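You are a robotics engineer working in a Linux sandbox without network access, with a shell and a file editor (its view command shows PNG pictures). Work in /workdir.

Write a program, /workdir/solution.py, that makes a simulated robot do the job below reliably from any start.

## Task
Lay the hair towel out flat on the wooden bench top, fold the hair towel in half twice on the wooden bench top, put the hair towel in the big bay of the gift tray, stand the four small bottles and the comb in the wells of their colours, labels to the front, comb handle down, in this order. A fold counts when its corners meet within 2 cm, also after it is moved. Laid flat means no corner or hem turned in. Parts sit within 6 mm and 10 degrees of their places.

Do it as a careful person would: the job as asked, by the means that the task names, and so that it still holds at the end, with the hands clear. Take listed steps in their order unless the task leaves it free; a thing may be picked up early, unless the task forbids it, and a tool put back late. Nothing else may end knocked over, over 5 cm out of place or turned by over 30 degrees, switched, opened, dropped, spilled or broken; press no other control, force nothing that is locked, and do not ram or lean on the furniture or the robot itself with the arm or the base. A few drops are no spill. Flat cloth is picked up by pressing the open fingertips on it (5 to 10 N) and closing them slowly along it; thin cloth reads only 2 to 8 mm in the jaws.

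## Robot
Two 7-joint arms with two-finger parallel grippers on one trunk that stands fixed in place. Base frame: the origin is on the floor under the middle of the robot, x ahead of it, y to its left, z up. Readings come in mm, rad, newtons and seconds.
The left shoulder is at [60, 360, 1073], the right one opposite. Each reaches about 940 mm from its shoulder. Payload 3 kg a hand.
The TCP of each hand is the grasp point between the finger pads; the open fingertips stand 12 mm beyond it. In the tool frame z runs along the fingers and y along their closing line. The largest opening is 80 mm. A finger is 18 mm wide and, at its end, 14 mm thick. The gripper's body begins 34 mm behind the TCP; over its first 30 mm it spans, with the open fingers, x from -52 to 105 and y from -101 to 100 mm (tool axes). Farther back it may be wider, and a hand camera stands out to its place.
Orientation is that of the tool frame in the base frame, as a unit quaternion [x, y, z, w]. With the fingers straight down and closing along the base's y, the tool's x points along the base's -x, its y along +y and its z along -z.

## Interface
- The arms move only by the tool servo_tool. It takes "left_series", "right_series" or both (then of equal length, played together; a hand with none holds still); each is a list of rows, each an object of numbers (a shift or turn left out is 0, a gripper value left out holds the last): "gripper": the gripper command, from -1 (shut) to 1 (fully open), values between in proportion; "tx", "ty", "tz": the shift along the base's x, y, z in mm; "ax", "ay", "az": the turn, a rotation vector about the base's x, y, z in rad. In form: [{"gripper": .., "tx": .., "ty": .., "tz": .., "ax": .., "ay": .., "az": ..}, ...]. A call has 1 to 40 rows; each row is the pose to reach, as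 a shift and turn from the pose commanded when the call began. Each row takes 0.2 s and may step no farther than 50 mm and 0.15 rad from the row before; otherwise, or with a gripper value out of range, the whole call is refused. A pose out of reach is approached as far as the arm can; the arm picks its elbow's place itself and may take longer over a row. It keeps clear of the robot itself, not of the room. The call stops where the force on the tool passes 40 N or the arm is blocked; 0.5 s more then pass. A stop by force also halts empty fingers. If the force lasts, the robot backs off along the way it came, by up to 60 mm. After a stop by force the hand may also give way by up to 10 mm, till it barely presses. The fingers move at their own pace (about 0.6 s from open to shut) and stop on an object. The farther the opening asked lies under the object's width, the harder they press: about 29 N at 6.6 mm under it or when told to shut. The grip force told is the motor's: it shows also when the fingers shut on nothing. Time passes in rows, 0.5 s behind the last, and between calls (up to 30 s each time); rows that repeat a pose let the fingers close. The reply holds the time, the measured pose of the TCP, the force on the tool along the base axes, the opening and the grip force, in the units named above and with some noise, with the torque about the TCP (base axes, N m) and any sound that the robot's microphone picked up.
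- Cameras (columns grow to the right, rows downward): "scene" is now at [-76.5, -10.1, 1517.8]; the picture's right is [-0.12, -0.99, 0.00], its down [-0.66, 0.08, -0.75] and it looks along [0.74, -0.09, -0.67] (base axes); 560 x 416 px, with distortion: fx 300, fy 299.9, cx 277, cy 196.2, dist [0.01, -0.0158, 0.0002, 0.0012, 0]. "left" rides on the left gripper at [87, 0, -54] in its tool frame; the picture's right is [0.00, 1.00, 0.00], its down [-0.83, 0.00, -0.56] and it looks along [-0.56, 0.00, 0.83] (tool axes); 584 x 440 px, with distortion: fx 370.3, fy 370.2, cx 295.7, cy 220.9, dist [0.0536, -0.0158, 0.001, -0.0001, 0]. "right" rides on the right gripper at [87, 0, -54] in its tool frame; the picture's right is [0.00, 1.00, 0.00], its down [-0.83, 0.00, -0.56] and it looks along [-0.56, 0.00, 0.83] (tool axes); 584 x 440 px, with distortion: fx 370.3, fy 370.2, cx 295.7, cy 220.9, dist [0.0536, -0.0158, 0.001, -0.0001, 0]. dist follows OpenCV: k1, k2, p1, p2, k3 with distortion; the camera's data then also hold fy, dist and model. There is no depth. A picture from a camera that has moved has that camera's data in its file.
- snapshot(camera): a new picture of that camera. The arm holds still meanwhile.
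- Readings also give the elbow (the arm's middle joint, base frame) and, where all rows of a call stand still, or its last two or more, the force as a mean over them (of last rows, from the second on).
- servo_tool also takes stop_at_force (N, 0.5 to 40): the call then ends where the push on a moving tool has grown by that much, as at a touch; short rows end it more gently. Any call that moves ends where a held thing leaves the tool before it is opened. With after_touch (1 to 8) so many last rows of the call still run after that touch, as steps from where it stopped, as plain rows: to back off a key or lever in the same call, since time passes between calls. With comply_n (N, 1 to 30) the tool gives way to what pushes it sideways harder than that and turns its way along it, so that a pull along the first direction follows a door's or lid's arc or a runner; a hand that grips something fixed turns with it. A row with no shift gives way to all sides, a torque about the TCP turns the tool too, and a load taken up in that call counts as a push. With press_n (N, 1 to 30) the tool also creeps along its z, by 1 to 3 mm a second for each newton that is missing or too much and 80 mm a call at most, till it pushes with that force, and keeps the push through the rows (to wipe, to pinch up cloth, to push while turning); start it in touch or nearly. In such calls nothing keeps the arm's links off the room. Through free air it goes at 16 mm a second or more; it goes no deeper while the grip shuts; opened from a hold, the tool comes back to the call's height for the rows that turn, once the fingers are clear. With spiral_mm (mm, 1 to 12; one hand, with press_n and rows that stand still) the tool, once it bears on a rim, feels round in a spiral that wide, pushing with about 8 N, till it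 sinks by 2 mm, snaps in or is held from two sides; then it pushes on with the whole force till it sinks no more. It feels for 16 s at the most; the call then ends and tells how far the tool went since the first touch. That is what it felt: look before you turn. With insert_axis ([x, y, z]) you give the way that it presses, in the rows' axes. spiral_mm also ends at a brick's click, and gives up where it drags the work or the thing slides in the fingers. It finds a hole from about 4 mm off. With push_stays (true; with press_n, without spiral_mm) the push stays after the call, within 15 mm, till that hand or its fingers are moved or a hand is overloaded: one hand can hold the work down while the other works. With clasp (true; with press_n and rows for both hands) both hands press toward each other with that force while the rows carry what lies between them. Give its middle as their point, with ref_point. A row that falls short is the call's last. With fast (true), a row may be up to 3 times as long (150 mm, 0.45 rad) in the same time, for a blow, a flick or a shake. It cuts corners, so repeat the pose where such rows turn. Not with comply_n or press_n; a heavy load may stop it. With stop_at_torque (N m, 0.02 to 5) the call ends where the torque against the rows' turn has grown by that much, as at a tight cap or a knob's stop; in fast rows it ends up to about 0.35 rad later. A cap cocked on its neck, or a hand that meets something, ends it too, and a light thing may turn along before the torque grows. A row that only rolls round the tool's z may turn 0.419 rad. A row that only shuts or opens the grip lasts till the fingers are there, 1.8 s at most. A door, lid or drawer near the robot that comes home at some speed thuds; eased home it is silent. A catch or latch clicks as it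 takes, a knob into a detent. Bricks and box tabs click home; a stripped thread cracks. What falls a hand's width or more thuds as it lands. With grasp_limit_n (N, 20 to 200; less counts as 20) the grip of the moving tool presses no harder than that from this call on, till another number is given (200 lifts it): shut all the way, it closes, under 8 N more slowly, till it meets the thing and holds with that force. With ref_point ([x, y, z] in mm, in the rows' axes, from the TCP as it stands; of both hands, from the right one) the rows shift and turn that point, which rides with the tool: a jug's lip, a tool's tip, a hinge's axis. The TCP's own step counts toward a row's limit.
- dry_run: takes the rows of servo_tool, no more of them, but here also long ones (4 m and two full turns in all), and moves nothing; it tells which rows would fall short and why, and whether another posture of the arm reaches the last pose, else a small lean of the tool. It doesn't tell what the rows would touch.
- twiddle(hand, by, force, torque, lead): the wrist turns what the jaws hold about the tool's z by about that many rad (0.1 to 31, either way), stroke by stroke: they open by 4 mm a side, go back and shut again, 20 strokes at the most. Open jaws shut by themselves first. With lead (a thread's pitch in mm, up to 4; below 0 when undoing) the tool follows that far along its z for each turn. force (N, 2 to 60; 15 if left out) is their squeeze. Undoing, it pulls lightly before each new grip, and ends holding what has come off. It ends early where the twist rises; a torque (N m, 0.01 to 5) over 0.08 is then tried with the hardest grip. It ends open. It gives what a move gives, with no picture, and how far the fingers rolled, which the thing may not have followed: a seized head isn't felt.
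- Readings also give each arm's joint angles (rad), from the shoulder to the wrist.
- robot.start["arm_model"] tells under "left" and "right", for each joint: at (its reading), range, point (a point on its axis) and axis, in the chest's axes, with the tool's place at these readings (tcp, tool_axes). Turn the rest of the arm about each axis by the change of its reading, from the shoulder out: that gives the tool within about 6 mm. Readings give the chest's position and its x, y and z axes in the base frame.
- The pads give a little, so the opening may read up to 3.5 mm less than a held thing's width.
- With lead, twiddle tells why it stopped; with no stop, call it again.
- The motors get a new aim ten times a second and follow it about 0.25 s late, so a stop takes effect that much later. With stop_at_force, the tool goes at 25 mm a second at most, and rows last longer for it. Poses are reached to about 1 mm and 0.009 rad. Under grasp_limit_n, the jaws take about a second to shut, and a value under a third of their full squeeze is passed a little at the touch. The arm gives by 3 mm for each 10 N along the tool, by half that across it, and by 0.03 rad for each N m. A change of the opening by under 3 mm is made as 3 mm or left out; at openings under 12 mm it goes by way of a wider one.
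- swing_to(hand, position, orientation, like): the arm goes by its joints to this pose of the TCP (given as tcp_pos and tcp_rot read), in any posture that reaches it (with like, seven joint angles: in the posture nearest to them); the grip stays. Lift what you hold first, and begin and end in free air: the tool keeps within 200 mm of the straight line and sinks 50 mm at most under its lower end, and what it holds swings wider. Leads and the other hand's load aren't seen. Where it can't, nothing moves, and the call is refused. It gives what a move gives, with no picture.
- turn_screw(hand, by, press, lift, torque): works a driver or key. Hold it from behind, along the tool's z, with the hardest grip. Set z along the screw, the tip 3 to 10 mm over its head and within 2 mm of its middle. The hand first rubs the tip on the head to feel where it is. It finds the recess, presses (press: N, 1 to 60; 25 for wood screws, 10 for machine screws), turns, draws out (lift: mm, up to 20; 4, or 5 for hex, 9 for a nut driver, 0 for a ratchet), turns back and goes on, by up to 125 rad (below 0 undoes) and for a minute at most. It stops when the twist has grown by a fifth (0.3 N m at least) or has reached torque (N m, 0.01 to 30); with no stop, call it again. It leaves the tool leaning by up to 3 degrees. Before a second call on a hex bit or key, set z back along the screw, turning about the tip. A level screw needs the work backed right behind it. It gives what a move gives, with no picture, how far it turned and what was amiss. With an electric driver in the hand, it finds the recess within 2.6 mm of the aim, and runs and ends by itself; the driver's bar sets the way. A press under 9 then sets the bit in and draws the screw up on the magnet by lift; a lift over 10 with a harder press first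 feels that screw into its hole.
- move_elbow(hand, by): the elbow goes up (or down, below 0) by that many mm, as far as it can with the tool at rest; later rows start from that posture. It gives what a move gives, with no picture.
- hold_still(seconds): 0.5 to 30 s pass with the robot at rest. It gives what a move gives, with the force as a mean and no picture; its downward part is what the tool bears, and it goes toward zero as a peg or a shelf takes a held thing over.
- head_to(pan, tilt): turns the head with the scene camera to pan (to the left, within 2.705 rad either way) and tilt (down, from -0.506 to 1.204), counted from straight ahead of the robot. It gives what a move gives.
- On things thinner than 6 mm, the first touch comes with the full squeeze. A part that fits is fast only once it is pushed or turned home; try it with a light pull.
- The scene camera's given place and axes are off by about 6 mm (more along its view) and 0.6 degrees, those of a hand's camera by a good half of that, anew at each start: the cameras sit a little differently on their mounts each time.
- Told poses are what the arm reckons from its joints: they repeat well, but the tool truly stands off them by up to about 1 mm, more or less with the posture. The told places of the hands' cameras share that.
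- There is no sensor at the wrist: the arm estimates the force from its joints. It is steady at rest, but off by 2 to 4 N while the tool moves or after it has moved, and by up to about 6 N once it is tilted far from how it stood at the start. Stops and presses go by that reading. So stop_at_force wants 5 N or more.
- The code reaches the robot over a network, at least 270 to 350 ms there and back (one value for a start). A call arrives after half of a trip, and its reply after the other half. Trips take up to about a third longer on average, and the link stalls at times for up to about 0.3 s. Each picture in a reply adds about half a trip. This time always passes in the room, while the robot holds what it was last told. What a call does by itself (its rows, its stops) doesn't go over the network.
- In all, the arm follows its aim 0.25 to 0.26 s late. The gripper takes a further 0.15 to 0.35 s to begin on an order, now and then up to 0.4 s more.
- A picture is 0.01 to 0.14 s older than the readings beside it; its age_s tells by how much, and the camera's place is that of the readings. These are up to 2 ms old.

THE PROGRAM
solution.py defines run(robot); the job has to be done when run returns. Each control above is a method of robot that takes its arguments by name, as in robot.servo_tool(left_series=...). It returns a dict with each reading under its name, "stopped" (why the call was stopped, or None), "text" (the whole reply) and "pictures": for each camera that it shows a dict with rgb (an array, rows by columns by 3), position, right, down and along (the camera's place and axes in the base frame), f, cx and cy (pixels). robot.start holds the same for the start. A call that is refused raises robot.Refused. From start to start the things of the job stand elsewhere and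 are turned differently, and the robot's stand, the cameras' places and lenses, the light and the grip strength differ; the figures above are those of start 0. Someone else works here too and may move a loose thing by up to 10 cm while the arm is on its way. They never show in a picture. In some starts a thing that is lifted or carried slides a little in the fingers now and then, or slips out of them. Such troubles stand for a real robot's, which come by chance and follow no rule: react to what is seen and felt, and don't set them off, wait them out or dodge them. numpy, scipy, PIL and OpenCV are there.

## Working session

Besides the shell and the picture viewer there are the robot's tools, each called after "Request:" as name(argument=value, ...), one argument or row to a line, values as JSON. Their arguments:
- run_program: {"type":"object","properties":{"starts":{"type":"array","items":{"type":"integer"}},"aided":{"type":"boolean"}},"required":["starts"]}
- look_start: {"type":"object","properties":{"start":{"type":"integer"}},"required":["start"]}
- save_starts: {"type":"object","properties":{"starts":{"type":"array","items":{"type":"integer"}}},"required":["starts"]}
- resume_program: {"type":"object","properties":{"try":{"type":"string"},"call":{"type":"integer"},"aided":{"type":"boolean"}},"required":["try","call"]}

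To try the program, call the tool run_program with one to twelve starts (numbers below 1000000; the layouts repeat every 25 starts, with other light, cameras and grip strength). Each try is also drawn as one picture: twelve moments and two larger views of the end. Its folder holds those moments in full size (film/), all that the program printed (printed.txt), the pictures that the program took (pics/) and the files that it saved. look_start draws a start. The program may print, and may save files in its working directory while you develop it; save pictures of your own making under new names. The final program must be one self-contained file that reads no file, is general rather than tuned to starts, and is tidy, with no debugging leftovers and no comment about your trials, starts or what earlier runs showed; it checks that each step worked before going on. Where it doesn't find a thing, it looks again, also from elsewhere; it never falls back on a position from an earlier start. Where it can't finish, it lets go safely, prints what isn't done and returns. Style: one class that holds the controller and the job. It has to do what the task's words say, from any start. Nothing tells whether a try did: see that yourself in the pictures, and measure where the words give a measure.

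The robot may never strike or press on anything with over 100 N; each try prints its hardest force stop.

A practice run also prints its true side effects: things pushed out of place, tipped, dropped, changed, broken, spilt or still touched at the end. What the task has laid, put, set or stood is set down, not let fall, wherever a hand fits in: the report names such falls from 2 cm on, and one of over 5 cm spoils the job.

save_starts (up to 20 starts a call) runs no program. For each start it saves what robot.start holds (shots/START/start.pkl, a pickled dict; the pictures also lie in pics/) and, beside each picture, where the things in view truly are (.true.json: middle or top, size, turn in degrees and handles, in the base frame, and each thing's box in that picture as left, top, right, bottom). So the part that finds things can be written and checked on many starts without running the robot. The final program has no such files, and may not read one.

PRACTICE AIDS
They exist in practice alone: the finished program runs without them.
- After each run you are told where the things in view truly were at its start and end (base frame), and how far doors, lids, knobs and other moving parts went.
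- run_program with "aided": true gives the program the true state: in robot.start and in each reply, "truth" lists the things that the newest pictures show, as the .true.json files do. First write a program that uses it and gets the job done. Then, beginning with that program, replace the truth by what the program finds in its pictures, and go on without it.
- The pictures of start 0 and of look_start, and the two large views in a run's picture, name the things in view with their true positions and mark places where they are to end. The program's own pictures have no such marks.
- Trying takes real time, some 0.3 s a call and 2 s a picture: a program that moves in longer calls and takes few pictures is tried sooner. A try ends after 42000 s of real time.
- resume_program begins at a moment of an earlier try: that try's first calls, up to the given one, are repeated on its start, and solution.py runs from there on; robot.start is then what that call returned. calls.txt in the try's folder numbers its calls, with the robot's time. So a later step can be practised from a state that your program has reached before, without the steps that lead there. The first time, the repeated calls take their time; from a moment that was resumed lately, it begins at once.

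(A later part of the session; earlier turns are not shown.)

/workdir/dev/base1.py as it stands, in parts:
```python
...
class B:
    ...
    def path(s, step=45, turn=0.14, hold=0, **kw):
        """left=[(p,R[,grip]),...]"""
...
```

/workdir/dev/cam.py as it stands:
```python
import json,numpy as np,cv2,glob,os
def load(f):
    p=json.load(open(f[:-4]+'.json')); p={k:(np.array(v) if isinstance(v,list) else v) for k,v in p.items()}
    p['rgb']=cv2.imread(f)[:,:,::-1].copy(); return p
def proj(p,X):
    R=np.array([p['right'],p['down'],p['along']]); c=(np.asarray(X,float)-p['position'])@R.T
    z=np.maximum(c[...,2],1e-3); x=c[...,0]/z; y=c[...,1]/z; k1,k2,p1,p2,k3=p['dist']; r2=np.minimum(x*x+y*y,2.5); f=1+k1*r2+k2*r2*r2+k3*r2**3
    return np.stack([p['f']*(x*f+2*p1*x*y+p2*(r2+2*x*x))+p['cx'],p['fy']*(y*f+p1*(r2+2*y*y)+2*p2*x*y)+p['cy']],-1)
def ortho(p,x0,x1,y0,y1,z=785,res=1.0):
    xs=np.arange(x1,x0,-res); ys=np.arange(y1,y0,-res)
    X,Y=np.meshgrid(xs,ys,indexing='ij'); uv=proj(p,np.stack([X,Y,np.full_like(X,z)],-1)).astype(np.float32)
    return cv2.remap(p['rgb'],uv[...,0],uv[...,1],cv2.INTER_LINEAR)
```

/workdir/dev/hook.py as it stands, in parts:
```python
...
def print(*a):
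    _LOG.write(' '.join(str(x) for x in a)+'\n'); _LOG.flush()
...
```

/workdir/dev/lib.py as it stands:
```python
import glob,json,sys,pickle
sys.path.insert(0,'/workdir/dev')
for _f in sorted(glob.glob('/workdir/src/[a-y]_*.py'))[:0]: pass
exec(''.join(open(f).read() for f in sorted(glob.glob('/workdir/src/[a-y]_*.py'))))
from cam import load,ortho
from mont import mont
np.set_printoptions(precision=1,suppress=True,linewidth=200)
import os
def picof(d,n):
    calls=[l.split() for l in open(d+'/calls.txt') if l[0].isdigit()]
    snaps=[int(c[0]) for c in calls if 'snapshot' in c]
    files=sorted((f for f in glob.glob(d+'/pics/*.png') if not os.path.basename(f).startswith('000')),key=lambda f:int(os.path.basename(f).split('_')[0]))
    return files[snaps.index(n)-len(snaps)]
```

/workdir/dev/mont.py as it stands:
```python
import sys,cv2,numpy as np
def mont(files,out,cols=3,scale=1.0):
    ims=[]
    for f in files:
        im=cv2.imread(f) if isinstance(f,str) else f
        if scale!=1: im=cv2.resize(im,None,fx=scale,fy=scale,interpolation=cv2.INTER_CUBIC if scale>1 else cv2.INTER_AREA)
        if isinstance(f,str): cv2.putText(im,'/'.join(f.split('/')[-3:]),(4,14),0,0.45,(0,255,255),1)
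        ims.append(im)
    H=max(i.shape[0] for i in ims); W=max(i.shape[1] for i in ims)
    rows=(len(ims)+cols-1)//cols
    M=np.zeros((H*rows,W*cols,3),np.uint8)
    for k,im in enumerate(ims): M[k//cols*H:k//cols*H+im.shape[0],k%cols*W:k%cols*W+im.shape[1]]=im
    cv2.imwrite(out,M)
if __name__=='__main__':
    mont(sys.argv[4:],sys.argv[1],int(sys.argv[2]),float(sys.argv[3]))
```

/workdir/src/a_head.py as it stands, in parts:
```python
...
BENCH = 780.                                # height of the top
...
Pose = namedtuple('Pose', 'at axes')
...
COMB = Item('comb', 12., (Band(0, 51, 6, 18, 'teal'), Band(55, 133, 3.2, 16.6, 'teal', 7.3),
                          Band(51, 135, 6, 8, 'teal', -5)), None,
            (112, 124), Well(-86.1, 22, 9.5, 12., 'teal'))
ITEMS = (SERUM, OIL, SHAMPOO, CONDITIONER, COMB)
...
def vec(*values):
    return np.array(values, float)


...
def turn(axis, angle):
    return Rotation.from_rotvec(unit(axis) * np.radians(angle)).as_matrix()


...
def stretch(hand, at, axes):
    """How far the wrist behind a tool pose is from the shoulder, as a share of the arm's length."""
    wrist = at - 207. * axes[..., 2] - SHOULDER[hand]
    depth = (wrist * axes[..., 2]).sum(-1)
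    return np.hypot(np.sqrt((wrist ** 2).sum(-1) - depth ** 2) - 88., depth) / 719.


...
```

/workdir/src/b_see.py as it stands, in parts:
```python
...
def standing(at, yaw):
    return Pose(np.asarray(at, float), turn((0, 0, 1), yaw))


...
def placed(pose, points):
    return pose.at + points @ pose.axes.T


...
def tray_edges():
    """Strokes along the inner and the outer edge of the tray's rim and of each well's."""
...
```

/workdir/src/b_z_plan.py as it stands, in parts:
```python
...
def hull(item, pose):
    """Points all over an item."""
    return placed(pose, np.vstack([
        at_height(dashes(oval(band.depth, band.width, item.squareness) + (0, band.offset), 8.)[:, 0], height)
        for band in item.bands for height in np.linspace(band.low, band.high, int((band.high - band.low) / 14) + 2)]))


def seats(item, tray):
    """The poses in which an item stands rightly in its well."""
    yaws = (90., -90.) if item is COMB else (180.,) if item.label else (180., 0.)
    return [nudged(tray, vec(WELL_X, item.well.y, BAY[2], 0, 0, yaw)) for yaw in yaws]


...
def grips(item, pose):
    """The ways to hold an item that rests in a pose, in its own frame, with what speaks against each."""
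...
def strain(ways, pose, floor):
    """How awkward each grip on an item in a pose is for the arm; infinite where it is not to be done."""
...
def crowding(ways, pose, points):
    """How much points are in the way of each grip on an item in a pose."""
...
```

```bash
cd /workdir && for s in 640 643 645 647; do echo == $s; grep -n -A200 DROPPED runs/052_start$s/log.txt | grep -E "DROPPED|PLAN|inspect comb|Standing|END|shut" | tail -n +1 | cut -c1-260 | head -24; done
```

```text
== 640
70:DROPPED at [717.1, -378.9, 938.7]
72-Standing the things in their wells: dropped for practice.
77-  inspect comb [689.9, -444.4, 783.3] [38.8, -42.2, -0.3] 132.79 0.74 0.00 0.00 | T [737.0, -492.0] z780.0 y43.0 t90
78-  inspect comb [690.1, -444.6, 784.0] [38.8, -42.1, -0.5] 132.62 0.73 0.00 0.00 | T [737.0, -492.0] z780.0 y43.0 t90
79-PLAN comb 190.32 24.60 [-9.2, 3.3, 111.9] [[768.4, -524.7, 792.3] -47.32 [-0.3, 0.4] None] [[598.8, -26.6, 792.2] 180.00 [0.0, 0.0] None]
81-  shut 24.00 24.60 23.60 [-0.8, 0.3, -0.1]
85-Standing the things in their wells: stopped in row 5 (right hand): the held thing left the tool; the commanded pose is now the measured one.
90-  inspect comb [655.9, -431.9, 791.5] [52.1, -21.7, -10.1] 156.86 0.27 0.00 0.00 | T [717.0, -455.0] z780.0 y67.0 t94
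91-  inspect comb [655.9, -431.4, 790.6] [52.1, -21.5, -10.6] 157.39 0.26 0.00 0.00 | T [717.0, -455.0] z780.0 y67.0 t94
92-PLAN comb 189.32 24.60 [-6.5, 3.3, 110.8] [[758.9, -470.3, 776.5] 157.58 [-9.8, 4.1] None] [[606.7, 6.5, 789.5] -30.00 [0.0, 0.0] None]
96-Standing the things in their wells: stopped in row 3 (right hand): the force on the tool changed by as much as was asked; the commanded pose now lies on the row's line, as far along as the tool got.
99-  inspect comb [655.6, -431.2, 790.5] [52.0, -21.5, -10.7] 157.58 0.25 0.00 0.00 | T [717.0, -455.0] z780.0 y67.0 t94
100-PLAN comb 188.54 24.60 [-6.4, 3.3, 110.8] [[758.6, -470.2, 776.3] -22.48 [-9.9, 4.1] None] [[607.2, 6.8, 789.4] 150.00 [0.0, 0.0] None]
104-Standing the things in their wells: stopped in row 2 (right hand): the force on the tool changed by as much as was asked; the commanded pose now lies on the row's line, as far along as the tool got.
108-  inspect comb [655.9, -431.9, 791.3] [52.1, -21.4, -10.5] 157.52 0.24 0.00 0.00 | T [717.0, -455.0] z780.0 y67.0 t94
109-PLAN comb 189.37 24.60 [-6.5, 3.3, 110.8] [[759.0, -470.6, 777.4] 157.71 [-9.7, 4.0] None] [[606.3, 6.2, 789.5] -30.00 [0.0, 0.0] None]
114-Standing the things in their wells: stopped in row 3 (right hand): the force on the tool changed by as much as was asked; the commanded pose now lies on the row's line, as far along as the tool got.
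118-  inspect comb [655.8, -431.1, 790.7] [52.0, -21.3, -11.0] 157.71 0.25 0.00 0.00 | T [717.0, -455.0] z780.0 y67.0 t94
119-PLAN comb 188.46 24.60 [-6.3, 3.3, 110.8] [[758.7, -469.8, 775.7] -22.29 [-10.2, 4.2] None] [[606.9, 6.6, 789.3] 150.00 [0.0, 0.0] None]
124-Standing the things in their wells: stopped in row 3 (right hand): the force on the tool changed by as much as was asked; the commanded pose now lies on the row's line, as far along as the tool got.
130-  inspect comb [655.7, -431.0, 790.3] [52.0, -21.3, -11.2] 157.71 0.23 0.00 0.00 | T [717.0, -455.0] z780.0 y67.0 t94
131-PLAN comb 189.26 24.60 [-6.3, 3.3, 110.7] [[758.6, -469.5, 774.9] 157.75 [-10.4, 4.3] None] [[606.9, 6.7, 789.3] -30.00 [0.0, 0.0] None]
136-Standing the things in their wells: stopped in row 3 (right hand): the force on the tool changed by as much as was asked; the commanded pose now lies on the row's line, as far along as the tool got.
142-  inspect comb [655.8, -431.2, 791.0] [52.0, -21.4, -11.1] 157.75 0.25 0.00 0.00 | T [717.0, -455.0] z780.0 y67.0 t94
== 643
62:DROPPED at [623.7, -473.5, 938.1]
64-Standing the things in their wells: dropped for practice.
69-  inspect comb [589.7, -528.2, 797.7] [56.7, 7.3, -3.4] 7.59 0.66 0.00 0.00 | T [657.0, -523.0] z784.0 y-83.0 t92
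70-  inspect comb [589.7, -528.3, 798.0] [56.7, 7.3, -3.6] 7.34 0.64 0.00 0.00 | T [657.0, -523.0] z784.0 y-83.0 t92
71-PLAN comb 189.49 24.60 [8.1, 3.3, 111.5] [[701.0, -517.2, 799.2] 7.38 [-3.5, -0.5] None] [[598.7, -69.3, 791.1] 180.00 [0.0, 0.0] None]
73-  shut 24.10 24.60 23.80 [0.6, 0.0, -0.3]
78-  inspect comb [708.8, -77.7, 785.4] [-57.2, 2.6, 0.9] -1.22 0.62 0.00 0.00 | T [642.0, -72.0] z780.0 y87.0 t90
79-  inspect comb [708.7, -77.9, 785.4] [-57.2, 2.6, 0.9] -2.61 0.62 0.00 0.00 | T [642.0, -72.0] z780.0 y87.0 t90
80-PLAN comb 188.47 24.60 [7.3, 3.3, 112.1] [[597.0, -69.5, 794.6] -2.64 [-0.9, 0.0] None] [[668.0, -69.3, 790.3] 0.00 [0.0, 0.0] None]
82-  shut 24.10 24.60 24.40 [0.0, 0.1, -0.4]
87-  inspect comb [780.8, -71.1, 787.9] [-56.9, 0.0, -6.5] -179.98 0.30 0.00 0.00 | T [714.0, -67.0] z780.0 y89.0 t90
88-  inspect comb [780.6, -70.9, 787.7] [-56.8, -0.1, -7.2] 179.97 0.28 0.00 0.00 | T [714.0, -67.0] z780.0 y89.0 t90
89-PLAN comb 188.86 24.60 [7.1, 3.3, 111.1] [[669.5, -67.7, 780.8] 0.05 [7.2, -0.0] None] [[539.6, -36.8, 790.1] -30.00 [0.0, 0.0] None]
92-Standing the things in their wells: the comb is not where it was.
95-  inspect comb [779.8, -70.8, 787.8] [-56.8, -0.2, -7.2] -179.94 0.28 0.00 0.00 | T [714.0, -67.0] z780.0 y89.0 t90
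96-PLAN comb 188.88 24.60 [7.1, 3.3, 111.1] [[668.7, -67.9, 780.9] 180.20 [7.2, 0.0] None] [[528.9, -69.5, 790.1] 180.00 [0.0, 0.0] None]
100-Standing the things in their wells: stopped in row 2 (right hand): the force on the tool changed by as much as was asked; the commanded pose now lies on the row's line, as far along as the tool got.
103-  inspect comb [782.2, -70.5, 787.0] [-56.9, -0.1, -7.0] -179.80 0.29 0.00 0.00 | T [716.0, -67.0] z780.0 y89.0 t90
104-PLAN comb 192.28 24.60 [9.1, 3.3, 110.9] [[671.1, -67.4, 782.4] 180.09 [37.0, 0.1] None] [[539.7, -36.9, 792.1] 150.00 [26.0, -15.0] None]
108-Standing the things in their wells: stopped in row 2 (right hand): the force on the tool changed by as much as was asked; the commanded pose now lies on the row's line, as far along as the tool got.
111-  inspect comb [782.3, -70.4, 787.1] [-56.9, -0.2, -6.8] -179.91 0.30 0.00 0.00 | T [716.0, -67.0] z780.0 y89.0 t90
112-PLAN comb 188.95 24.60 [7.2, 3.3, 111.1] [[671.1, -67.6, 781.2] 180.23 [6.8, 0.0] None] [[528.6, -69.5, 790.2] 180.00 [0.0, 0.0] None]
116-Standing the things in their wells: stopped in row 2 (right hand): the force on the tool changed by as much as was asked; the commanded pose now lies on the row's line, as far along as the tool got.
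119-  inspect comb [783.5, -70.5, 787.6] [-56.9, -0.1, -7.0] -179.77 0.30 0.00 0.00 | T [717.0, -67.0] z780.0 y89.0 t90
== 645
81:DROPPED at [641.8, -415.1, 938.5]
83-Standing the things in their wells: dropped for practice.
88-  inspect comb [605.5, -445.0, 800.3] [54.8, 15.1, -6.9] 15.55 0.61 0.00 0.00 | T [672.0, -430.0] z779.0 y-75.0 t96
89-  inspect comb [605.9, -444.9, 800.2] [54.9, 15.1, -6.8] 15.43 0.61 0.00 0.00 | T [672.0, -430.0] z779.0 y-75.0 t96
90-PLAN comb 191.37 24.60 [7.2, 3.3, 111.1] [[714.0, -418.6, 794.1] 15.39 [-6.6, -1.8] None] [[599.6, -21.6, 790.2] 180.00 [0.0, 0.0] None]
92-  shut 24.00 24.60 32.20 [0.8, -0.3, -0.4]
97-  inspect comb [709.0, -25.2, 783.9] [-57.3, -0.2, 0.6] 0.10 0.61 0.00 0.00 | T [643.0, -22.0] z780.0 y90.0 t90
98-  inspect comb [709.0, -24.9, 783.5] [-57.3, -0.2, 0.6] 0.20 0.62 0.00 0.00 | T [643.0, -22.0] z780.0 y90.0 t90
99-PLAN comb 64.31 24.60 [10.9, 3.3, 112.1] [[597.0, -22.0, 795.5] 180.22 [36.9, 0.1] None] [[836.6, -337.5, 896.1] 89.78 [0.2, 52.5] None]
101-  shut 23.80 24.60 31.50 [0.7, 0.1, -0.2]
108-  inspect comb [832.4, -327.4, 784.0] [0.2, -0.1, 57.3] -91.53 0.39 0.00 0.00 | T [836.0, -327.0] z784.0 y-1.0 t0
109-  inspect comb [832.0, -327.3, 784.0] [0.4, -0.1, 57.3] -91.60 0.40 0.00 0.00 | T [836.0, -327.0] z784.0 y-1.0 t0
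114-END 293 [] | T [836.0, -327.0] z784.0 y-1.0 t0
115-  inspect comb [832.3, -327.1, 784.0] [0.2, -0.2, 57.3] -91.66 0.40 0.00 0.00 | T [836.0, -327.0] z784.0 y-1.0 t0
117-  shut 6.00 6.00 31.30 [0.4, 0.3, -0.1]
118:DROPPED at [741.3, -372.2, 940.2]
120-  inspect comb [699.7, -420.5, 785.3] [51.5, 25.2, -0.4] -154.77 0.54 0.00 0.00 | T [760.0, -387.0] z780.0 y117.0 t90
121-  inspect comb [699.9, -422.0, 783.5] [51.1, 25.9, 0.5] 26.85 0.62 0.00 0.00 | T [760.0, -387.0] z780.0 y117.0 t90
122-PLAN comb 202.46 18.00 [-8.7, -0.0, 45.1] [[740.0, -401.6, 792.6] 26.90 [0.4, 0.2] None] [[665.6, -24.9, 791.7] 180.00 [0.0, 0.0] None]
124-  shut 16.80 18.00 32.70 [-0.3, 0.0, -0.0]
128-  inspect comb [708.6, -24.7, 783.1] [-57.3, -0.8, 0.8] -179.75 0.70 0.00 0.00 | T [642.0, -29.0] z780.0 y-89.0 t90
129-  inspect comb [708.5, -24.6, 783.0] [-57.3, -0.7, 0.7] -179.25 0.70 0.00 0.00 | T [642.0, -29.0] z780.0 y-89.0 t90
130-PLAN comb 77.06 24.60 [-10.7, 3.3, 112.1] [[596.5, -29.2, 795.0] 180.67 [36.8, 0.4] None] [[830.0, -337.3, 896.1] 89.78 [0.2, 52.5] None]
132-  shut 23.80 24.60 32.10 [-0.7, -0.1, -0.2]
== 647
75:DROPPED at [641.7, -516.1, 937.5]
77-Standing the things in their wells: dropped for practice.
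82-  inspect comb [630.4, -551.5, 794.5] [55.7, 10.7, -8.2] -168.12 0.28 0.00 0.00 | T [694.0, -532.0] z780.0 y103.0 t94
83-  inspect comb [630.3, -552.0, 794.7] [55.6, 10.8, -8.4] -169.08 0.26 0.00 0.00 | T [694.0, -532.0] z780.0 y103.0 t94
84-PLAN comb 214.90 18.00 [0.0, 0.0, 45.0] [[674.0, -543.5, 788.1] 11.02 [-8.3, -1.6] None] [[667.7, -124.4, 783.0] 180.00 [0.0, 0.0] None]
87-Standing the things in their wells: the comb is not where it was.
92-  inspect comb [686.0, -589.3, 785.0] [57.0, 6.0, 0.2] 6.65 0.64 0.00 0.00 | T [753.0, -576.0] z780.0 y96.0 t90
93-  inspect comb [686.3, -589.1, 784.8] [57.0, 6.0, 0.1] 5.95 0.66 0.00 0.00 | T [753.0, -576.0] z780.0 y96.0 t90
94-PLAN comb 189.87 24.60 [-8.8, 3.3, 112.0] [[797.3, -574.0, 793.9] 6.02 [0.1, 0.0] None] [[600.1, -128.1, 791.8] 180.00 [0.0, 0.0] None]
96-  shut 23.60 24.60 42.00 [0.1, 0.6, 0.3]
101-  inspect comb [712.0, -123.3, 784.4] [-57.3, -0.2, 0.7] -179.88 0.68 0.00 0.00 | T [644.0, -125.0] z780.0 y-89.0 t90
102-  inspect comb [712.5, -123.3, 784.1] [-57.3, -0.3, 0.7] -179.77 0.68 0.00 0.00 | T [644.0, -125.0] z780.0 y-89.0 t90
103-PLAN comb 188.91 24.60 [-7.8, 3.3, 112.1] [[600.5, -127.1, 793.2] 180.25 [-0.7, -0.0] None] [[670.0, -128.4, 790.8] 180.00 [0.0, 0.0] None]
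105-  shut 23.80 24.60 41.70 [-0.1, 0.2, 0.1]
110-  inspect comb [782.3, -124.6, 784.5] [-57.3, 0.5, 0.7] 179.77 0.69 0.00 0.00 | T [714.0, -126.0] z780.0 y-90.0 t90
111-  inspect comb [782.5, -124.9, 784.5] [-57.3, 0.5, 0.7] 179.51 0.68 0.00 0.00 | T [714.0, -126.0] z780.0 y-90.0 t90
112-PLAN comb 188.88 24.60 [-7.7, 3.3, 112.1] [[670.5, -127.2, 793.6] 179.49 [-0.7, 0.0] None] [[530.0, -127.7, 790.7] 180.00 [0.0, 0.0] None]
114-  shut 23.60 24.60 42.00 [0.3, 0.6, -0.1]
119-  inspect comb [641.7, -124.6, 784.3] [-57.3, 0.3, 0.8] 179.85 0.67 0.00 0.00 | T [574.0, -126.0] z780.0 y-90.0 t90
120-  inspect comb [641.7, -124.5, 784.3] [-57.3, 0.3, 0.8] 179.69 0.65 0.00 0.00 | T [574.0, -126.0] z780.0 y-90.0 t90
121-PLAN comb 188.72 24.60 [-7.6, 3.3, 112.1] [[529.7, -127.2, 793.4] 179.71 [-0.8, 0.0] None] [[670.0, -128.4, 790.6] 180.00 [0.0, 0.0] None]
123-  shut 23.60 24.60 42.00 [-0.4, -0.4, -0.0]
128-  inspect comb [783.7, -124.5, 784.1] [-57.3, 0.5, 0.6] 179.81 0.69 0.00 0.00 | T [715.0, -126.0] z780.0 y-90.0 t90
129-  inspect comb [783.7, -124.4, 784.4] [-57.3, 0.4, 0.6] 179.55 0.69 0.00 0.00 | T [715.0, -126.0] z780.0 y-90.0 t90
```

```bash
cd /workdir && cat > /tmp/m.py <<'E'
exec(open('dev/lib.py').read())
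import PIL.Image as I
ims=[]
for s in (639,640,641,645,643,647):
    d=f'runs/052_start{s}'
    f=sorted(glob.glob(d+'/pics/*right.png'),key=lambda f:int(os.path.basename(f).split('_')[0]))
    print(s,len(f))
    ims.append(I.open(f[-2]).convert('RGB'))
W,H=ims[0].size
o=I.new('RGB',(W*3,H*2))
for k,i in enumerate(ims): o.paste(i,(k%3*W,k//3*H))
o.save('/tmp/m.png')
E
python3 /tmp/m.py
```

```text
639 74
640 252
641 90
645 387
643 244
647 256
```

View /tmp/m.png

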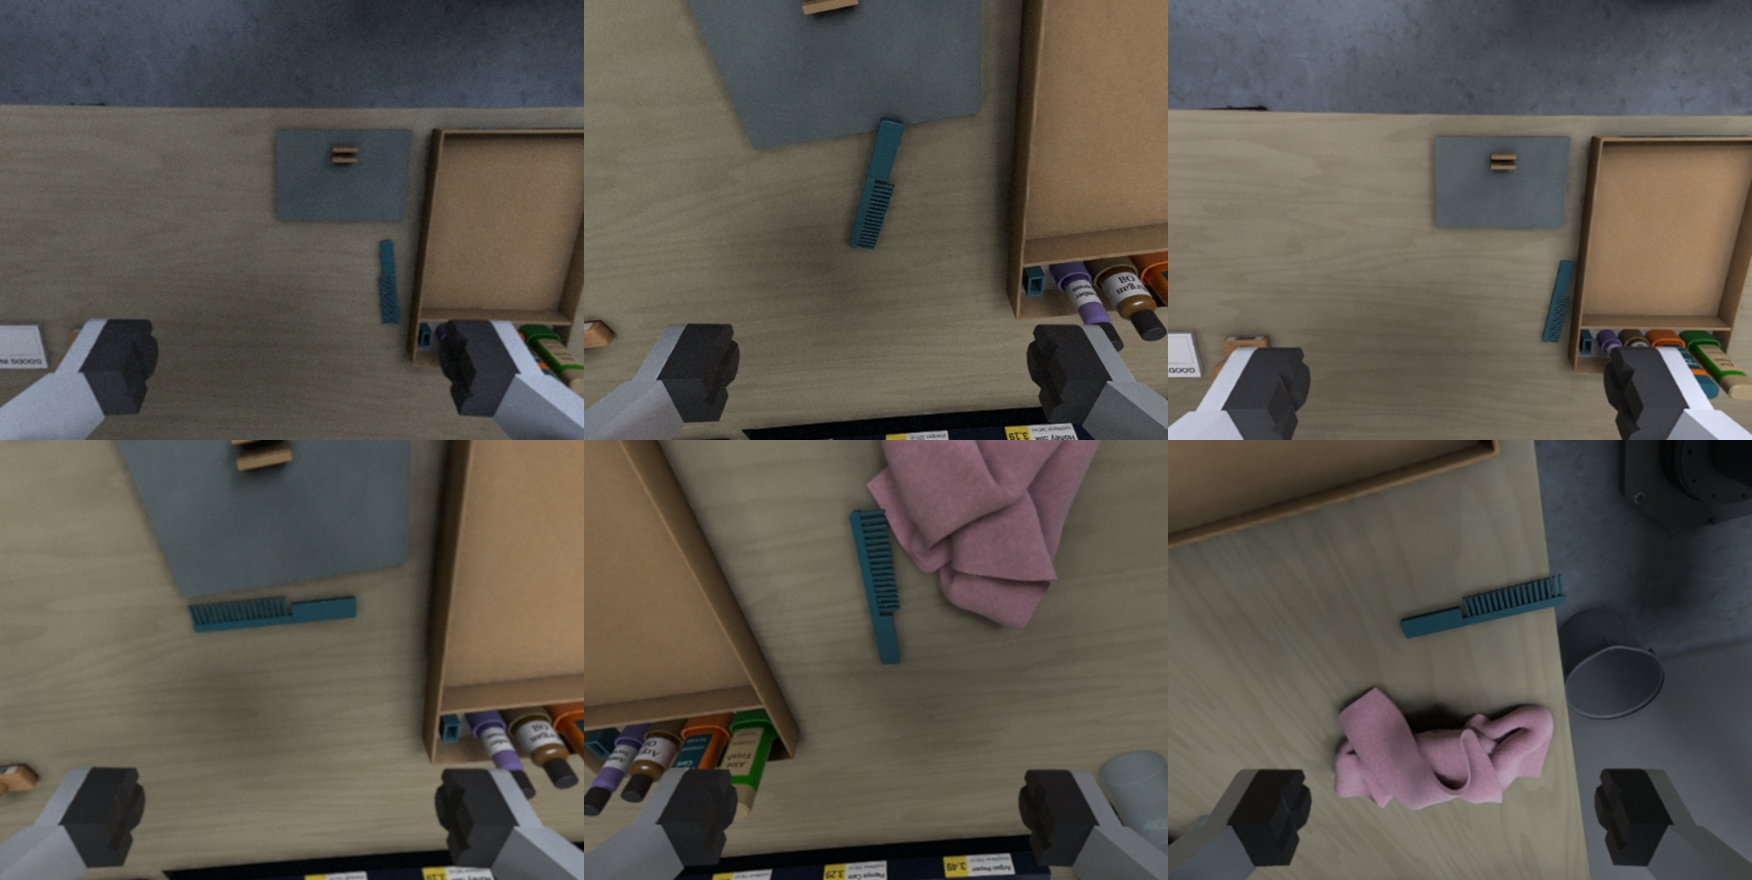

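```bash
cd /workdir && cat src/b_see.py | sed -n 1,200p
```

```text
# ---------------------------------------------------------------- finding rigid things

def standing(at, yaw):
    return Pose(np.asarray(at, float), turn((0, 0, 1), yaw))


def upright(pose):
    return bool(pose.axes[2, 2] > 0.7)


def placed(pose, points):
    return pose.at + points @ pose.axes.T


def nudged(pose, change):
    """A pose shifted along, and turned about, its own axes."""
    return Pose(placed(pose, change[:3]), pose.axes @ Rotation.from_rotvec(np.radians(change[3:6])).as_matrix())


def oval(depth, width, squareness):
    angles = np.linspace(0, 2 * np.pi, 72, endpoint=False)
    circle = np.stack([np.cos(angles), np.sin(angles)], 1)
    return np.sign(circle) * np.abs(circle) ** (2 / squareness) * (depth / 2, width / 2)


def dashes(ring, step):
    """Short strokes, as pairs of points, spread evenly round a closed line."""
    ring = np.vstack([ring, ring[:1]])
    run = np.r_[0, np.cumsum(np.linalg.norm(np.diff(ring, axis=0), axis=1))]
    at = np.arange(step / 2, run[-1] - 0.2, step)[:, None] + (0, 0.2)
    return np.stack([np.interp(at, run, ring[:, k]) for k in (0, 1)], -1)


def tray_edges():
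    """Strokes along the inner and the outer edge of the tray's rim and of each well's."""
    corners = np.array([(1, 1), (-1, 1), (-1, -1), (1, -1)])
    edges = [at_height(dashes(corners * (TRAY[:2] / 2 - wall), 6.), TRAY[2]) for wall in (0, 4)]
    for well in (item.well for item in ITEMS):
        edges += [at_height(dashes(oval(well.depth + wall, well.width + wall, well.squareness), 4.) + (WELL_X, well.y),
                            WELL_RIM) for wall in (0, 4.6)]
    return np.vstack(edges)


def item_edges(item, eye, flanks=True):
    """Strokes along those edges of an item that show from an eye, all in the item's frame."""
    edges = []
    for band in item.bands:
        ring = dashes(oval(band.depth, band.width, item.squareness) + (0, band.offset), 1.)
        facing = cross(ring[:, 1] - ring[:, 0], ring[:, 0] - eye[:2]) > 0
        heights = np.arange(band.low + 2, band.high - 1, 3.)[:, None, None] + vec(0, 0.2)[:, None]
        if flanks:
            edges += [at_height(point, 0.) + heights * (0, 0, 1) for point in ring[facing != np.roll(facing, 1), 0]]
        edges.append(at_height(ring[facing][1::3], band.low))
        if band.high > item.bands[-1].high - 3:
            edges.append(at_height(ring[facing | (eye[2] > band.high)][1::3], band.high))
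    edges = np.vstack(edges)
    return edges[(edges[:, 0, 2] > item.shown[0]) & (edges[:, 0, 2] < item.shown[1])]


def sunk(item):
    """An item as it shows in a well or a holder."""
    return item._replace(shown=(26, 999))


def in_view(picture, pixels):
    """Which pixels lie inside a hand camera's picture and clear of its open fingers."""
    height, width = picture['rgb'].shape[:2]
    inside = ((pixels > 3) & (pixels < (width - 4, height - 4))).all(-1)
    return inside & ~((pixels[..., 1] > 0.75 * height) & (np.abs(pixels[..., 0] - picture['cx']) > 0.17 * width))


def edge_fit(views, pixels_of, doubt, reach):
    """Finds the small change that brings strokes onto the edges in pictures.

    Views are pairs of a picture and its strokes, pixels_of(change, picture, strokes) tells where these
    appear, doubt is the likely size of each part of the change, and edges are sought within reach pixels.
    Returns the change and the share of the strokes that came to lie on an edge.
    """
    offsets = np.arange(-reach, reach + 0.1, 0.5)
    change, slopes, strengths = np.zeros(len(doubt)), [], []
    for picture, strokes in views:
        pixels = pixels_of(change, picture, strokes)
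        normals = (pixels[:, 1] - pixels[:, 0])[:, ::-1] * (1, -1)
        normals /= np.linalg.norm(normals, axis=1)[:, None] + 1e-9
        shown = in_view(picture, pixels[:, 0])
        slopes.append(np.stack([((pixels_of(step, picture, strokes) - pixels)[:, 0] * normals).sum(1) * 20
                                for step in np.diag(doubt) / 20], 1)[shown])
        at = (pixels[:, :1] + offsets[:, None] * normals[:, None]).astype(np.float32)
        across = cv2.remap(cv2.GaussianBlur(picture['rgb'].astype(np.float32), (0, 0), 0.6), at, None,
                           cv2.INTER_CUBIC, borderMode=cv2.BORDER_REPLICATE)[shown]
        strengths.append((np.gradient(across, 0.5, axis=1) ** 2).sum(2) / (across.mean((1, 2))[:, None] + 20) ** 2)
    slopes, strengths = np.vstack(slopes), np.vstack(strengths)
    if not len(slopes):
        return change, 0.
    for spread in np.r_[np.geomspace(reach / 2, 1, 12), np.ones(10)]:
        weights = strengths * np.exp(-((offsets - (slopes @ change)[:, None]) / spread) ** 2 / 2) + 1e-9
        trust = weights.sum(1) / (weights.sum(1) + 0.02 * spread)
        nearest = weights @ offsets / weights.sum(1)
        weighted = slopes.T * trust
        change = np.linalg.solve(weighted @ slopes + np.eye(len(doubt)), weighted @ nearest)
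    return change * doubt, float(np.mean(trust * (np.abs(nearest - slopes @ change) < 0.7)))


def fit_item(item, pose, pictures, doubt, flanks=True):
    """An item's pose made exact, and how well the pictures bear it out."""
    for reach in (7. if flanks else 5., 3.):
        change, support = edge_fit(
            [(picture, item_edges(item, (picture['position'] - pose.at) @ pose.axes, flanks)) for picture in pictures],
            lambda c, picture, strokes: project(picture, placed(nudged(pose, c), strokes)), vec(*doubt), reach)
        pose = nudged(pose, change)
    return pose, support


def fit_tray(tray, pictures, mount_doubt=np.zeros(6), reaches=(10., 5., 3.)):
    """The tray's pose made exact, what was wrong with the camera's mount, and how well that is borne out."""
    error = np.zeros(6)
    for reach in reaches:
        change, support = edge_fit(
            [(picture, tray_edges()) for picture in pictures],
            lambda c, picture, strokes: project(remounted(picture, error + c[6:]), placed(nudged(tray, c), strokes)),
            np.r_[8, 8, 0, 0, 0, 2, mount_doubt], reach)
        tray, error = nudged(tray, change), error + change[6:]
    return tray, error, support


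def colour_map(picture, colour):
    """How much each pixel of a picture has a colour of the palette, from 0 to 1."""
    if colour not in picture:
        red, blue, bright = colours(picture)
        wood = (np.abs(red - WOOD[0]) < 0.05) & (np.abs(blue - WOOD[1]) < 0.06)
        bright = bright - np.median(bright[wood] if wood.mean() > 0.05 else bright)
        for name, ranges in PALETTE.items():
            excess = [np.maximum(low - value, value - high) / slack
                      for value, (low, high), slack in zip((red, blue, bright), ranges, (0.08, 0.08, 0.25))]
            picture[name] = np.clip(1 - np.max(excess, 0), 0, 1)
    return picture[colour]


def likeness(picture, colour, points):
    return sample(picture, colour_map(picture, colour), points)


def agreement(item, pose, pictures):
    """The share of an item's surface in view that has the colour it should have in this pose."""
    right = shown = 0.
    for band in item.bands:
        ring = dashes(oval(band.depth, band.width, item.squareness) + (0, band.offset), 4.)
        heights = np.arange(band.low + 3, band.high - 2, 4.)[:, None, None]
        points = at_height(ring[:, 0], 0.) + heights * (0, 0, 1)
        normals = at_height((ring[:, 1] - ring[:, 0])[:, ::-1] * (5, -5), 0.) @ pose.axes.T
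        on_label = (points[..., 0] > 0) & (np.abs(points[..., 1]) < 13) & (np.abs(points[..., 2] - 53) < 26)
        bare = (points[..., 2] > item.shown[0]) & (points[..., 2] < item.shown[1])
        points = placed(pose, points)
        for picture in pictures:
            sight = picture['position'] - points
            facing = (sight * normals).sum(-1) / np.linalg.norm(sight, axis=-1)
            weights = np.maximum(facing - 0.15, 0) * bare * in_view(picture, project(picture, points))
            like = np.where(on_label, likeness(picture, item.label or band.colour, points),
                            likeness(picture, band.colour, points))
            right, shown = right + (weights * like).sum(), shown + weights.sum()
    return right / (shown + 3)


def overspill(item, pose, pictures):
    """The share of the ground just round an item's outline that has the item's own colour."""
    holder = (Band(0, item.shown[0], item.well.width + 8, item.well.depth + 8, None),) * (item.shown[0] > 0)
    spilt = around = 0.
    for picture in pictures:
        covered = np.zeros(picture['rgb'].shape[:2], np.uint8)
        for band in item.bands + holder:
            ring = oval(band.depth, band.width, item.squareness) + (0, band.offset)
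            pixels = project(picture, placed(pose, np.vstack([at_height(ring, band.low), at_height(ring, band.high)])))
            cv2.fillConvexPoly(covered, cv2.convexHull(np.int32(np.clip(pixels, -2000, 2000) * 8)), 1, shift=3)
        rim = cv2.dilate(covered, np.ones((11, 11))) > cv2.dilate(covered, np.ones((3, 3)))
        spilt, around = spilt + colour_map(picture, item.well.colour)[rim].sum(), around + rim.sum()
    return spilt / (around + 1)


def print_angle(item, pose, pictures):
    """How far round a round bottle's axis the middle of its print lies from the pose's x, and how surely."""
    angles = np.arange(0., 360., 2.)
    normals = at_height(direction(angles).T, 0.)
    label = item.bands[1]
    heights = np.arange(label.low + 1, label.high - 0.5, 0.5)[:, None, None]
    points = placed(pose, normals * label.width / 2 + heights * (0, 0, 1))
    votes = np.zeros(len(angles))
    for picture in pictures:
        sight = picture['position'] - points[0]
        facing = (sight * (normals @ pose.axes.T)).sum(-1) / np.linalg.norm(sight, axis=-1)
        strokes = black_tophat(sample(picture, colours(picture, 0.5)[2], points), (11, 11), mode='nearest')
        ink = maximum_filter1d(strokes[6:-6].max(0), 3, mode='wrap')
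        weights = (np.clip(3 * facing - 0.6, 0, 1) * in_view(picture, project(picture, points)).all(0)
                   * (likeness(picture, 'white', points).mean(0) > 0.25))
        if weights.any():
            votes += weights * np.clip(1.5 * (ink / max(np.percentile(ink[weights > 0], 85) / 3, 0.06) - 1), -1, 1)
    middles = np.arange(-90., 90.)
    fits = np.clip((PRINT_SPAN / 2 - np.abs(wrap(angles - middles[:, None], 0., 180.))) / 8, -1, 1) @ votes
    best = middles[np.argmax(fits)]
```

```bash
cd /workdir && cat dev/hook.py; grep -E "measure_tray|tray " runs/052_start647/log.txt | head -5; cat > /tmp/p.py <<'E'
exec(open('dev/lib.py').read())
for y0 in (-50,-100,-150,-200,-250):
  for yaw in (0.,-2,2):
    tray=standing((705,y0-90,BENCH),yaw)
    level=turn((0,1,0),90)
    p=Pose(vec(712,y0+127,783.),turn((0,0,1),180)@level)
    w=grips(COMB,p)
    fixed=np.vstack([placed(tray, tray_edges()[::2, 0])] + [hull(item, seats(item, tray)[0]) for item in ITEMS[:4]])
    a=w.cost+strain(w,p,BENCH+8)
    for s in seats(COMB,tray):
        b=strain(w,s,BENCH+48); c=crowding(w,s,fixed)
        k=np.argmin(a+b+c)
        at,axes=placed(s,w.at),s.axes@w.axes
        print(y0,yaw,(a+b+c).min().round(1),np.isfinite(a+b).sum(),np.isfinite(a+c).sum(), [ (round(float(x),3)) for x in stretch('right',at,axes)[np.isfinite(a+c)]][:8])
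E
python3 /tmp/p.py
```

```text
import time as _time, sys as _sys, copy as _copy, pickle as _pk
_LOG=open('log.txt','w')
def print(*a):
    _LOG.write(' '.join(str(x) for x in a)+'\n'); _LOG.flush()
np.set_printoptions(precision=1,suppress=True)
def _f(x):
    if isinstance(x,Corner): return '<%d,%d %d a%d f%.1f>'%(*x.tip,heading(x.into),x.angle,x.flaw)
    if isinstance(x,dict): return '{'+' '.join('%s:%s'%(str(k)[:5],_f(v)) for k,v in x.items() if k not in('rgb',))+'}' if 'rgb' not in x else 'pic'
    if isinstance(x,np.ndarray): return str(np.round(x,1).tolist()) if x.size<7 else 'arr'
    if isinstance(x,(list,tuple)): return '['+' '.join(_f(v) for v in x)+']'
    if isinstance(x,(float,np.floating)): return '%.2f'%x
    return str(x)
class Dev(GiftPacker):
    n=0; seen={}; hist=[]; twisted={}
    def call(s,control,**a):
        r=GiftPacker.call(s,control,**a); s.n+=1
        for t in r.get('truth',[]): s.seen[t['name']]=t
        if r.get('stopped'): print('   #%d stopped'%s.n,r['stopped'][:110])
        for l in r['text'].split('\n'):
            if 'out of reach' in l or 'sound' in l.lower() or 'thud' in l: print('   #%d'%s.n,l[:170])
        s.hist.append((r.get('t'),r.get('left_tcp_pos'),_copy.deepcopy({k:(tuple(v) if isinstance(v,Pose) else v) for k,v in s.__dict__.items() if k not in('robot','state','hist','last','settled','failed','todo','rng','armed')})))
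        for h in HANDS:
            q=s.state[h+'_joint angles']; tw=abs(q[2])>1
            if tw!=s.twisted.get(h,False): s.twisted[h]=tw; print('   #%d twist'%s.n,h,control,q,s.state[h+'_tcp_pos'],s.state[h+'_elbow'])
        if control=='swing_to': print('   #%d swing'%s.n,r['text'][:200].replace('\n',' '))
        if s.n%5==0: s.dump()
        return r
    def picture(s,camera):
        s.last=GiftPacker.picture(s,camera); return s.last
    def keep(s,name,**k):
        p={a:b for a,b in s.last.items() if a not in PALETTE}; p['rgb']=cv2.imencode('.png',p['rgb'])[1]
        _pk.dump(dict(pic=p,truth=s.seen,**k),open('%s_%03d.pk'%(name,s.n),'wb'))
    def dump(s):
        try: _pk.dump(s.hist,open('states.pkl','wb'))
        except Exception as e: print('nodump',e)
    def restore(s):
        import glob
        st=s.robot.start
        if st['t']<0.01: return False
        for f in sorted(glob.glob('/workdir/runs/*/states.pkl'))[::-1]:
            try: H=_pk.load(open(f,'rb'))
            except Exception: continue
            for t,p,d in H:
                if t is not None and abs(t-st['t'])<0.06 and p is not None and norm(np.subtract(p,st['left_tcp_pos']))<0.6:
                    s.__dict__.update(d); print('restored',f,s.n)
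                    s.tray=Pose(*d['tray']) if d.get('tray') else standing((705,d['lane']-105,780),0) if d.get('lane') else None
                    s.mount={h:m if len(m)==6 else np.insert(m,3,(0,0)) for h,m in s.mount.items()}
                    return True
        return False
    def tr(s,item):
        t=s.seen.get({'shampoo':'mini shampoo','conditioner':'mini conditioner','serum':'hair serum'}.get(item.name,item.name))
        return '' if not t else '| T %s z%s y%s t%s'%(t['centre'][:2],t['foot_top_z'][0],t['yaw'],t['tilt'])
    def tw(s):
        t=s.seen.get('hair towel')
        if not t: return ''
        c=np.array(t['own_corners']); m=max(norm(p[:2]-q[:2]) for p in c for q in c)
        return '%s %.2f'%(c.astype(int).tolist(),t['lies_open'])+(' MAX %.1f'%m if m<80 else '')
def _wrap(name):
    f=getattr(GiftPacker,name)
    def g(s,*a,**k):
        r=None
        try:
            r=f(s,*a,**k); return r
        except Setback as e:
            r='!! '+str(e)[:60]; raise
        finally:
            print('#%d t%.0f %s %s -> %s | w %.1f %.1f |'%(s.n,s.state['t'],name,_f(a) if name not in ('pinch','turn_over','flat_corners','near_hem','fold_once','fold_twice','transfer') else '',_f(r),s.gap('left'),s.gap('right')),s.tw() if name in TW else '')
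    setattr(Dev,name,g)
TW='fetch survey pinch drag_out drape turn_over let_go fold_once fold_twice slide lay_in_bay find_packet'.split()
for _n in TW+'close_up top_hem near_hem flat_corners measure_tray transfer'.split():
    if hasattr(GiftPacker,_n): _wrap(_n)
def _which(robot):
    import pickle,glob
    for f in glob.glob('/workdir/shots/*/start.pkl'):
        d=pickle.load(open(f,'rb'))
        if d['left_tcp_pos']==list(robot.start['left_tcp_pos']): return int(f.split('/')[-2])

_fp=Dev.find_packet
def _fp2(s,g,floor=BENCH):
    try: return _fp(s,g,floor)
    finally: s.keep('packet',guess=tuple(g),floor=floor)
Dev.find_packet=_fp2
#13 t31 measure_tray [] -> None | w 80.1 80.1 | 
  tray [834.3, -359.2, 784.0] 0.70
  tray [833.9, -265.5, 784.0] 0.57
  tray [834.4, -313.4, 784.0] 0.32
  tray [835.4, -393.9, 784.0] 0.45
-50 0.0 58.2 3 12 [0.953, 0.984, 0.957, 0.984, 0.952, 0.98, 0.956, 0.98]
-50 0.0 inf 0 0 []
-50 -2 58.2 3 12 [0.941, 0.97, 0.944, 0.97, 0.94, 0.966, 0.943, 0.966]
-50 -2 inf 0 0 []
-50 2 60.4 3 12 [0.965, 0.998, 0.97, 0.998, 0.965, 0.994, 0.969, 0.994]
-50 2 inf 0 0 []
-100 0.0 58.2 3 12 [0.959, 0.994, 0.965, 0.994, 0.959, 0.991, 0.963, 0.991]
-100 0.0 inf 0 0 []
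-100 -2 58.2 3 12 [0.947, 0.981, 0.952, 0.981, 0.946, 0.977, 0.951, 0.977]
-100 -2 inf 0 0 []
-100 2 62.8 3 12 [0.971, 1.008, 0.977, 1.008, 0.971, 1.004, 0.976, 1.004]
-100 2 inf 0 0 []
-150 0.0 62.5 3 12 [0.97, 1.009, 0.977, 1.009, 0.97, 1.006, 0.976, 1.006]
-150 0.0 inf 0 0 []
-150 -2 58.3 3 12 [0.959, 0.996, 0.965, 0.996, 0.958, 0.992, 0.963, 0.992]
-150 -2 inf 0 0 []
-150 2 67.1 3 12 [0.982, 1.023, 0.989, 1.023, 0.981, 1.019, 0.988, 1.019]
-150 2 inf 0 0 []
-200 0.0 69.6 2 12 [0.986, 1.029, 0.994, 1.029, 0.985, 1.026, 0.993, 1.026]
-200 0.0 inf 2 0 []
-200 -2 65.0 3 12 [0.975, 1.016, 0.982, 1.016, 0.974, 1.013, 0.981, 1.013]
-200 -2 inf 0 0 []
-200 2 inf 0 12 [0.997, 1.042, 1.006, 1.042, 0.997, 1.039, 1.005, 1.039]
-200 2 inf 2 0 []
-250 0.0 inf 0 12 [1.006, 1.053, 1.016, 1.053, 1.005, 1.05, 1.014, 1.05]
-250 0.0 inf 3 0 []
-250 -2 inf 0 12 [0.995, 1.04, 1.004, 1.04, 0.994, 1.037, 1.003, 1.037]
-250 -2 inf 3 0 []
-250 2 inf 0 12 [1.017, 1.065, 1.027, 1.065, 1.016, 1.062, 1.026, 1.062]
-250 2 inf 3 0 []
```

```bash
cd /workdir && sed -n 200,300p src/b_see.py; grep -n "press_n" src/*.py; sed -n '/def pinch/,/def /p' src/d_towel.py
```

```text
    best = middles[np.argmax(fits)]
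    apart = wrap(middles - best, 0., 180.)
    angle = best + np.average(apart, weights=np.exp((fits - fits.max()) / 2)) - 0.7
    return angle, fits.max() - fits[np.abs(apart) > 15].max()


def glimpses(item, pictures, feet, along, count):
    """Of many places of an item's foot, each with a direction of its axis, a few where its colours show."""
    scores = np.zeros(len(feet))
    for picture in pictures:
        outward = picture['position'] - feet
        outward -= along * (outward * along).sum(1)[:, None]
        outward /= np.linalg.norm(outward, axis=1)[:, None]
        score = 1.
        for band in item.bands:
            low = max(band.low, item.shown[0])
            heights = np.linspace(low + 4, band.high - 4, int((band.high - low) / 18) + 2)
            points = feet + band.depth / 2 * outward + heights[:, None, None] * along
            like = likeness(picture, band.colour, points)
            if item.label and band.low == 0:
                like[2:-1] = np.maximum(like[2:-1], likeness(picture, item.label, points[2:-1]))
            score = score * (0.1 + like.mean(0) ** 2)
        scores += score ** (1 / len(item.bands))
    found = []
    for _ in range(count):
        best = int(np.argmax(scores))
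        found.append((feet[best], along[best]))
        scores[(np.linalg.norm(feet - feet[best], axis=1) < 14) & (along @ along[best] > 0.8)] = 0
    return found


def best_fit(item, poses, pictures, doubt):
    """Fits an item from several first guesses; returns the most convincing pose and its merit."""
    fits = []
    for pose, support in (fit_item(item, pose, pictures, doubt) for pose in poses):
        # The comb is of one colour, so only its outline tells a right pose from one that lies within it.
        flaw = overspill(item, pose, pictures) if item.name == COMB.name else 0.
        fits.append((pose, agreement(item, pose, pictures) * support / (1 + 10 * flaw)))
    return max(fits, key=lambda fit: fit[1])


def lookalikes(item, pose):
    """The poses, standing or lying freely, that are hard to tell from a given one without a close look."""
    if item.squareness == 2:
        return [pose]
    if upright(pose):
        return [nudged(pose, vec(0, 0, 0, 0, 0, spin)) for spin in range(0, 360, 30)]
    poses = [nudged(pose, vec(0, 0, 0, 0, 0, heading(pose.axes[2]) + spin)) for spin in range(0, 360, 90)]
    return poses + [nudged(each, vec(0, 0, item.bands[-1].high, 0, 180, 0)) for each in poses if item is COMB]


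def search_item(item, pictures, low, high, levels=(10, 28)):
    """The pose in which an item, standing or else lying, best explains pictures of a part of the bench."""
    def guesses(item, heights, directions, spins, count):
        grid = np.mgrid[low[0]:high[0]:4, low[1]:high[1]:4].reshape(2, -1).T
        feet = np.vstack([at_height(grid, BENCH + height) for height in heights for _ in directions])
        along = np.repeat(directions * len(heights), len(grid), 0)
        for foot, axis in glimpses(item, pictures, feet, along, count):
            tipped = Rotation.from_rotvec(np.cross((0, 0, 1), axis) * np.pi / 2).as_matrix()
            for spin in range(0, 360, spins) if item.squareness > 2 else [0]:
                yield Pose(foot, tipped @ turn((0, 0, 1), heading(axis) + spin))

    flat, up = item.squareness > 2, [(0., 0., 1.)]
    if item is COMB:
        found = best_fit(sunk(item), guesses(sunk(item), (BOARD,), up, 45, 10), pictures, (4, 4, 0, 0, 0, 15))
    else:
        found = best_fit(item, guesses(item, (BOARD / 2,), up, 45, 3), pictures, (4, 4, 4, 0, 0, 15 * flat))
    if found[1] < SURE:
        level = [vec(*direction(angle), 0) for angle in range(0, 360, 12)]
        lying = best_fit(item, guesses(item, levels, level, 90, 4), pictures, (5, 5, 5, 4, 4, 4 * flat))
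        found = max(found, lying, key=lambda fit: fit[1])
    return found


def front_edge(picture, right, left):
    """x of the bench's front edge between two values of y, and how well the picture bears it out."""
    grid = at_height(np.moveaxis(np.mgrid[380:700:1, right:left:4], 0, -1), BENCH)
    line = grid[np.argmax(likeness(picture, 'wood', grid).mean(1) > 0.3)]
    change, support = edge_fit([(picture, line[:, None] + vec(0, 0.2)[:, None] * (0, 1, 0))],
                               lambda c, picture, strokes: project(picture, strokes + c * (1, 0, 0)), vec(4), 6.)
    return line[0, 0] + change[0], support


def search_tray(picture):
    """The tray's rough pose: the rectangle on the bench that is card along its walls, with none round it."""
    corners = np.array([(1, 1), (-1, 1), (-1, -1), (1, -1)])
    inner, outer = (dashes(corners * (TRAY[:2] / 2 + margin), 16.)[:, 0] for margin in (-6, 10))
    middles = at_height(np.mgrid[620:860:4, -560:120:4].reshape(2, -1).T, BENCH)[:, None]
    found = []
    for yaw in range(-24, 25, 3):
        axes = turn((0, 0, 1), yaw)
        walls = likeness(picture, 'card', middles + at_height(inner, TRAY[2] - 6) @ axes.T).mean(1)
        around = [likeness(picture, 'card', middles + at_height(outer, z) @ axes.T) for z in (0., TRAY[2])]
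        scores = walls - np.min(around, 0).mean(1)
        found.append((standing(middles[np.argmax(scores), 0], yaw), scores.max()))
    return max(found, key=lambda fit: fit[1])
src/d_towel.py:69:        if self.call('servo_tool', **series, press_n=7., grasp_limit_n=60.)['stopped']:
src/d_towel.py:70:            self.call('servo_tool', **{key: [{'gripper': -1.}] * 4 for key in series}, press_n=7.)
    def pinch(self, pinches):
        """Presses the open fingertips on the cloth, shuts them slowly along it and lifts it a little."""
        self.go({hand: [aim._replace(at=aim.at + (0, 0, 40)), aim] for hand, (aim, _, _) in pinches.items()})
        series = {}
        for hand, (aim, cloth, drift) in pinches.items():
            gaps = [aim.gap] * 5 + list(np.linspace(aim.gap, 14., int((aim.gap - 14) / 7) + 1)[1:]) + [0.] * 4
            series[f'{hand}_series'] = [{'gripper': gap / 40. - 1, 'tx': drift[0] * (aim.gap - gap) / 2,
                                         'ty': drift[1] * (aim.gap - gap) / 2} for gap in gaps]
            self.cloth[hand] = wrap(heading(cloth) - aim.yaw)
        if self.call('servo_tool', **series, press_n=7., grasp_limit_n=60.)['stopped']:
            self.call('servo_tool', **{key: [{'gripper': -1.}] * 4 for key in series}, press_n=7.)
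        self.go({hand: self.shifted(hand, vec(*(12 * pinch.cloth), 45)) for hand, pinch in pinches.items()}, step=25.)
        self.check_hold(*pinches)

    def check_hold(self, *hands):
```

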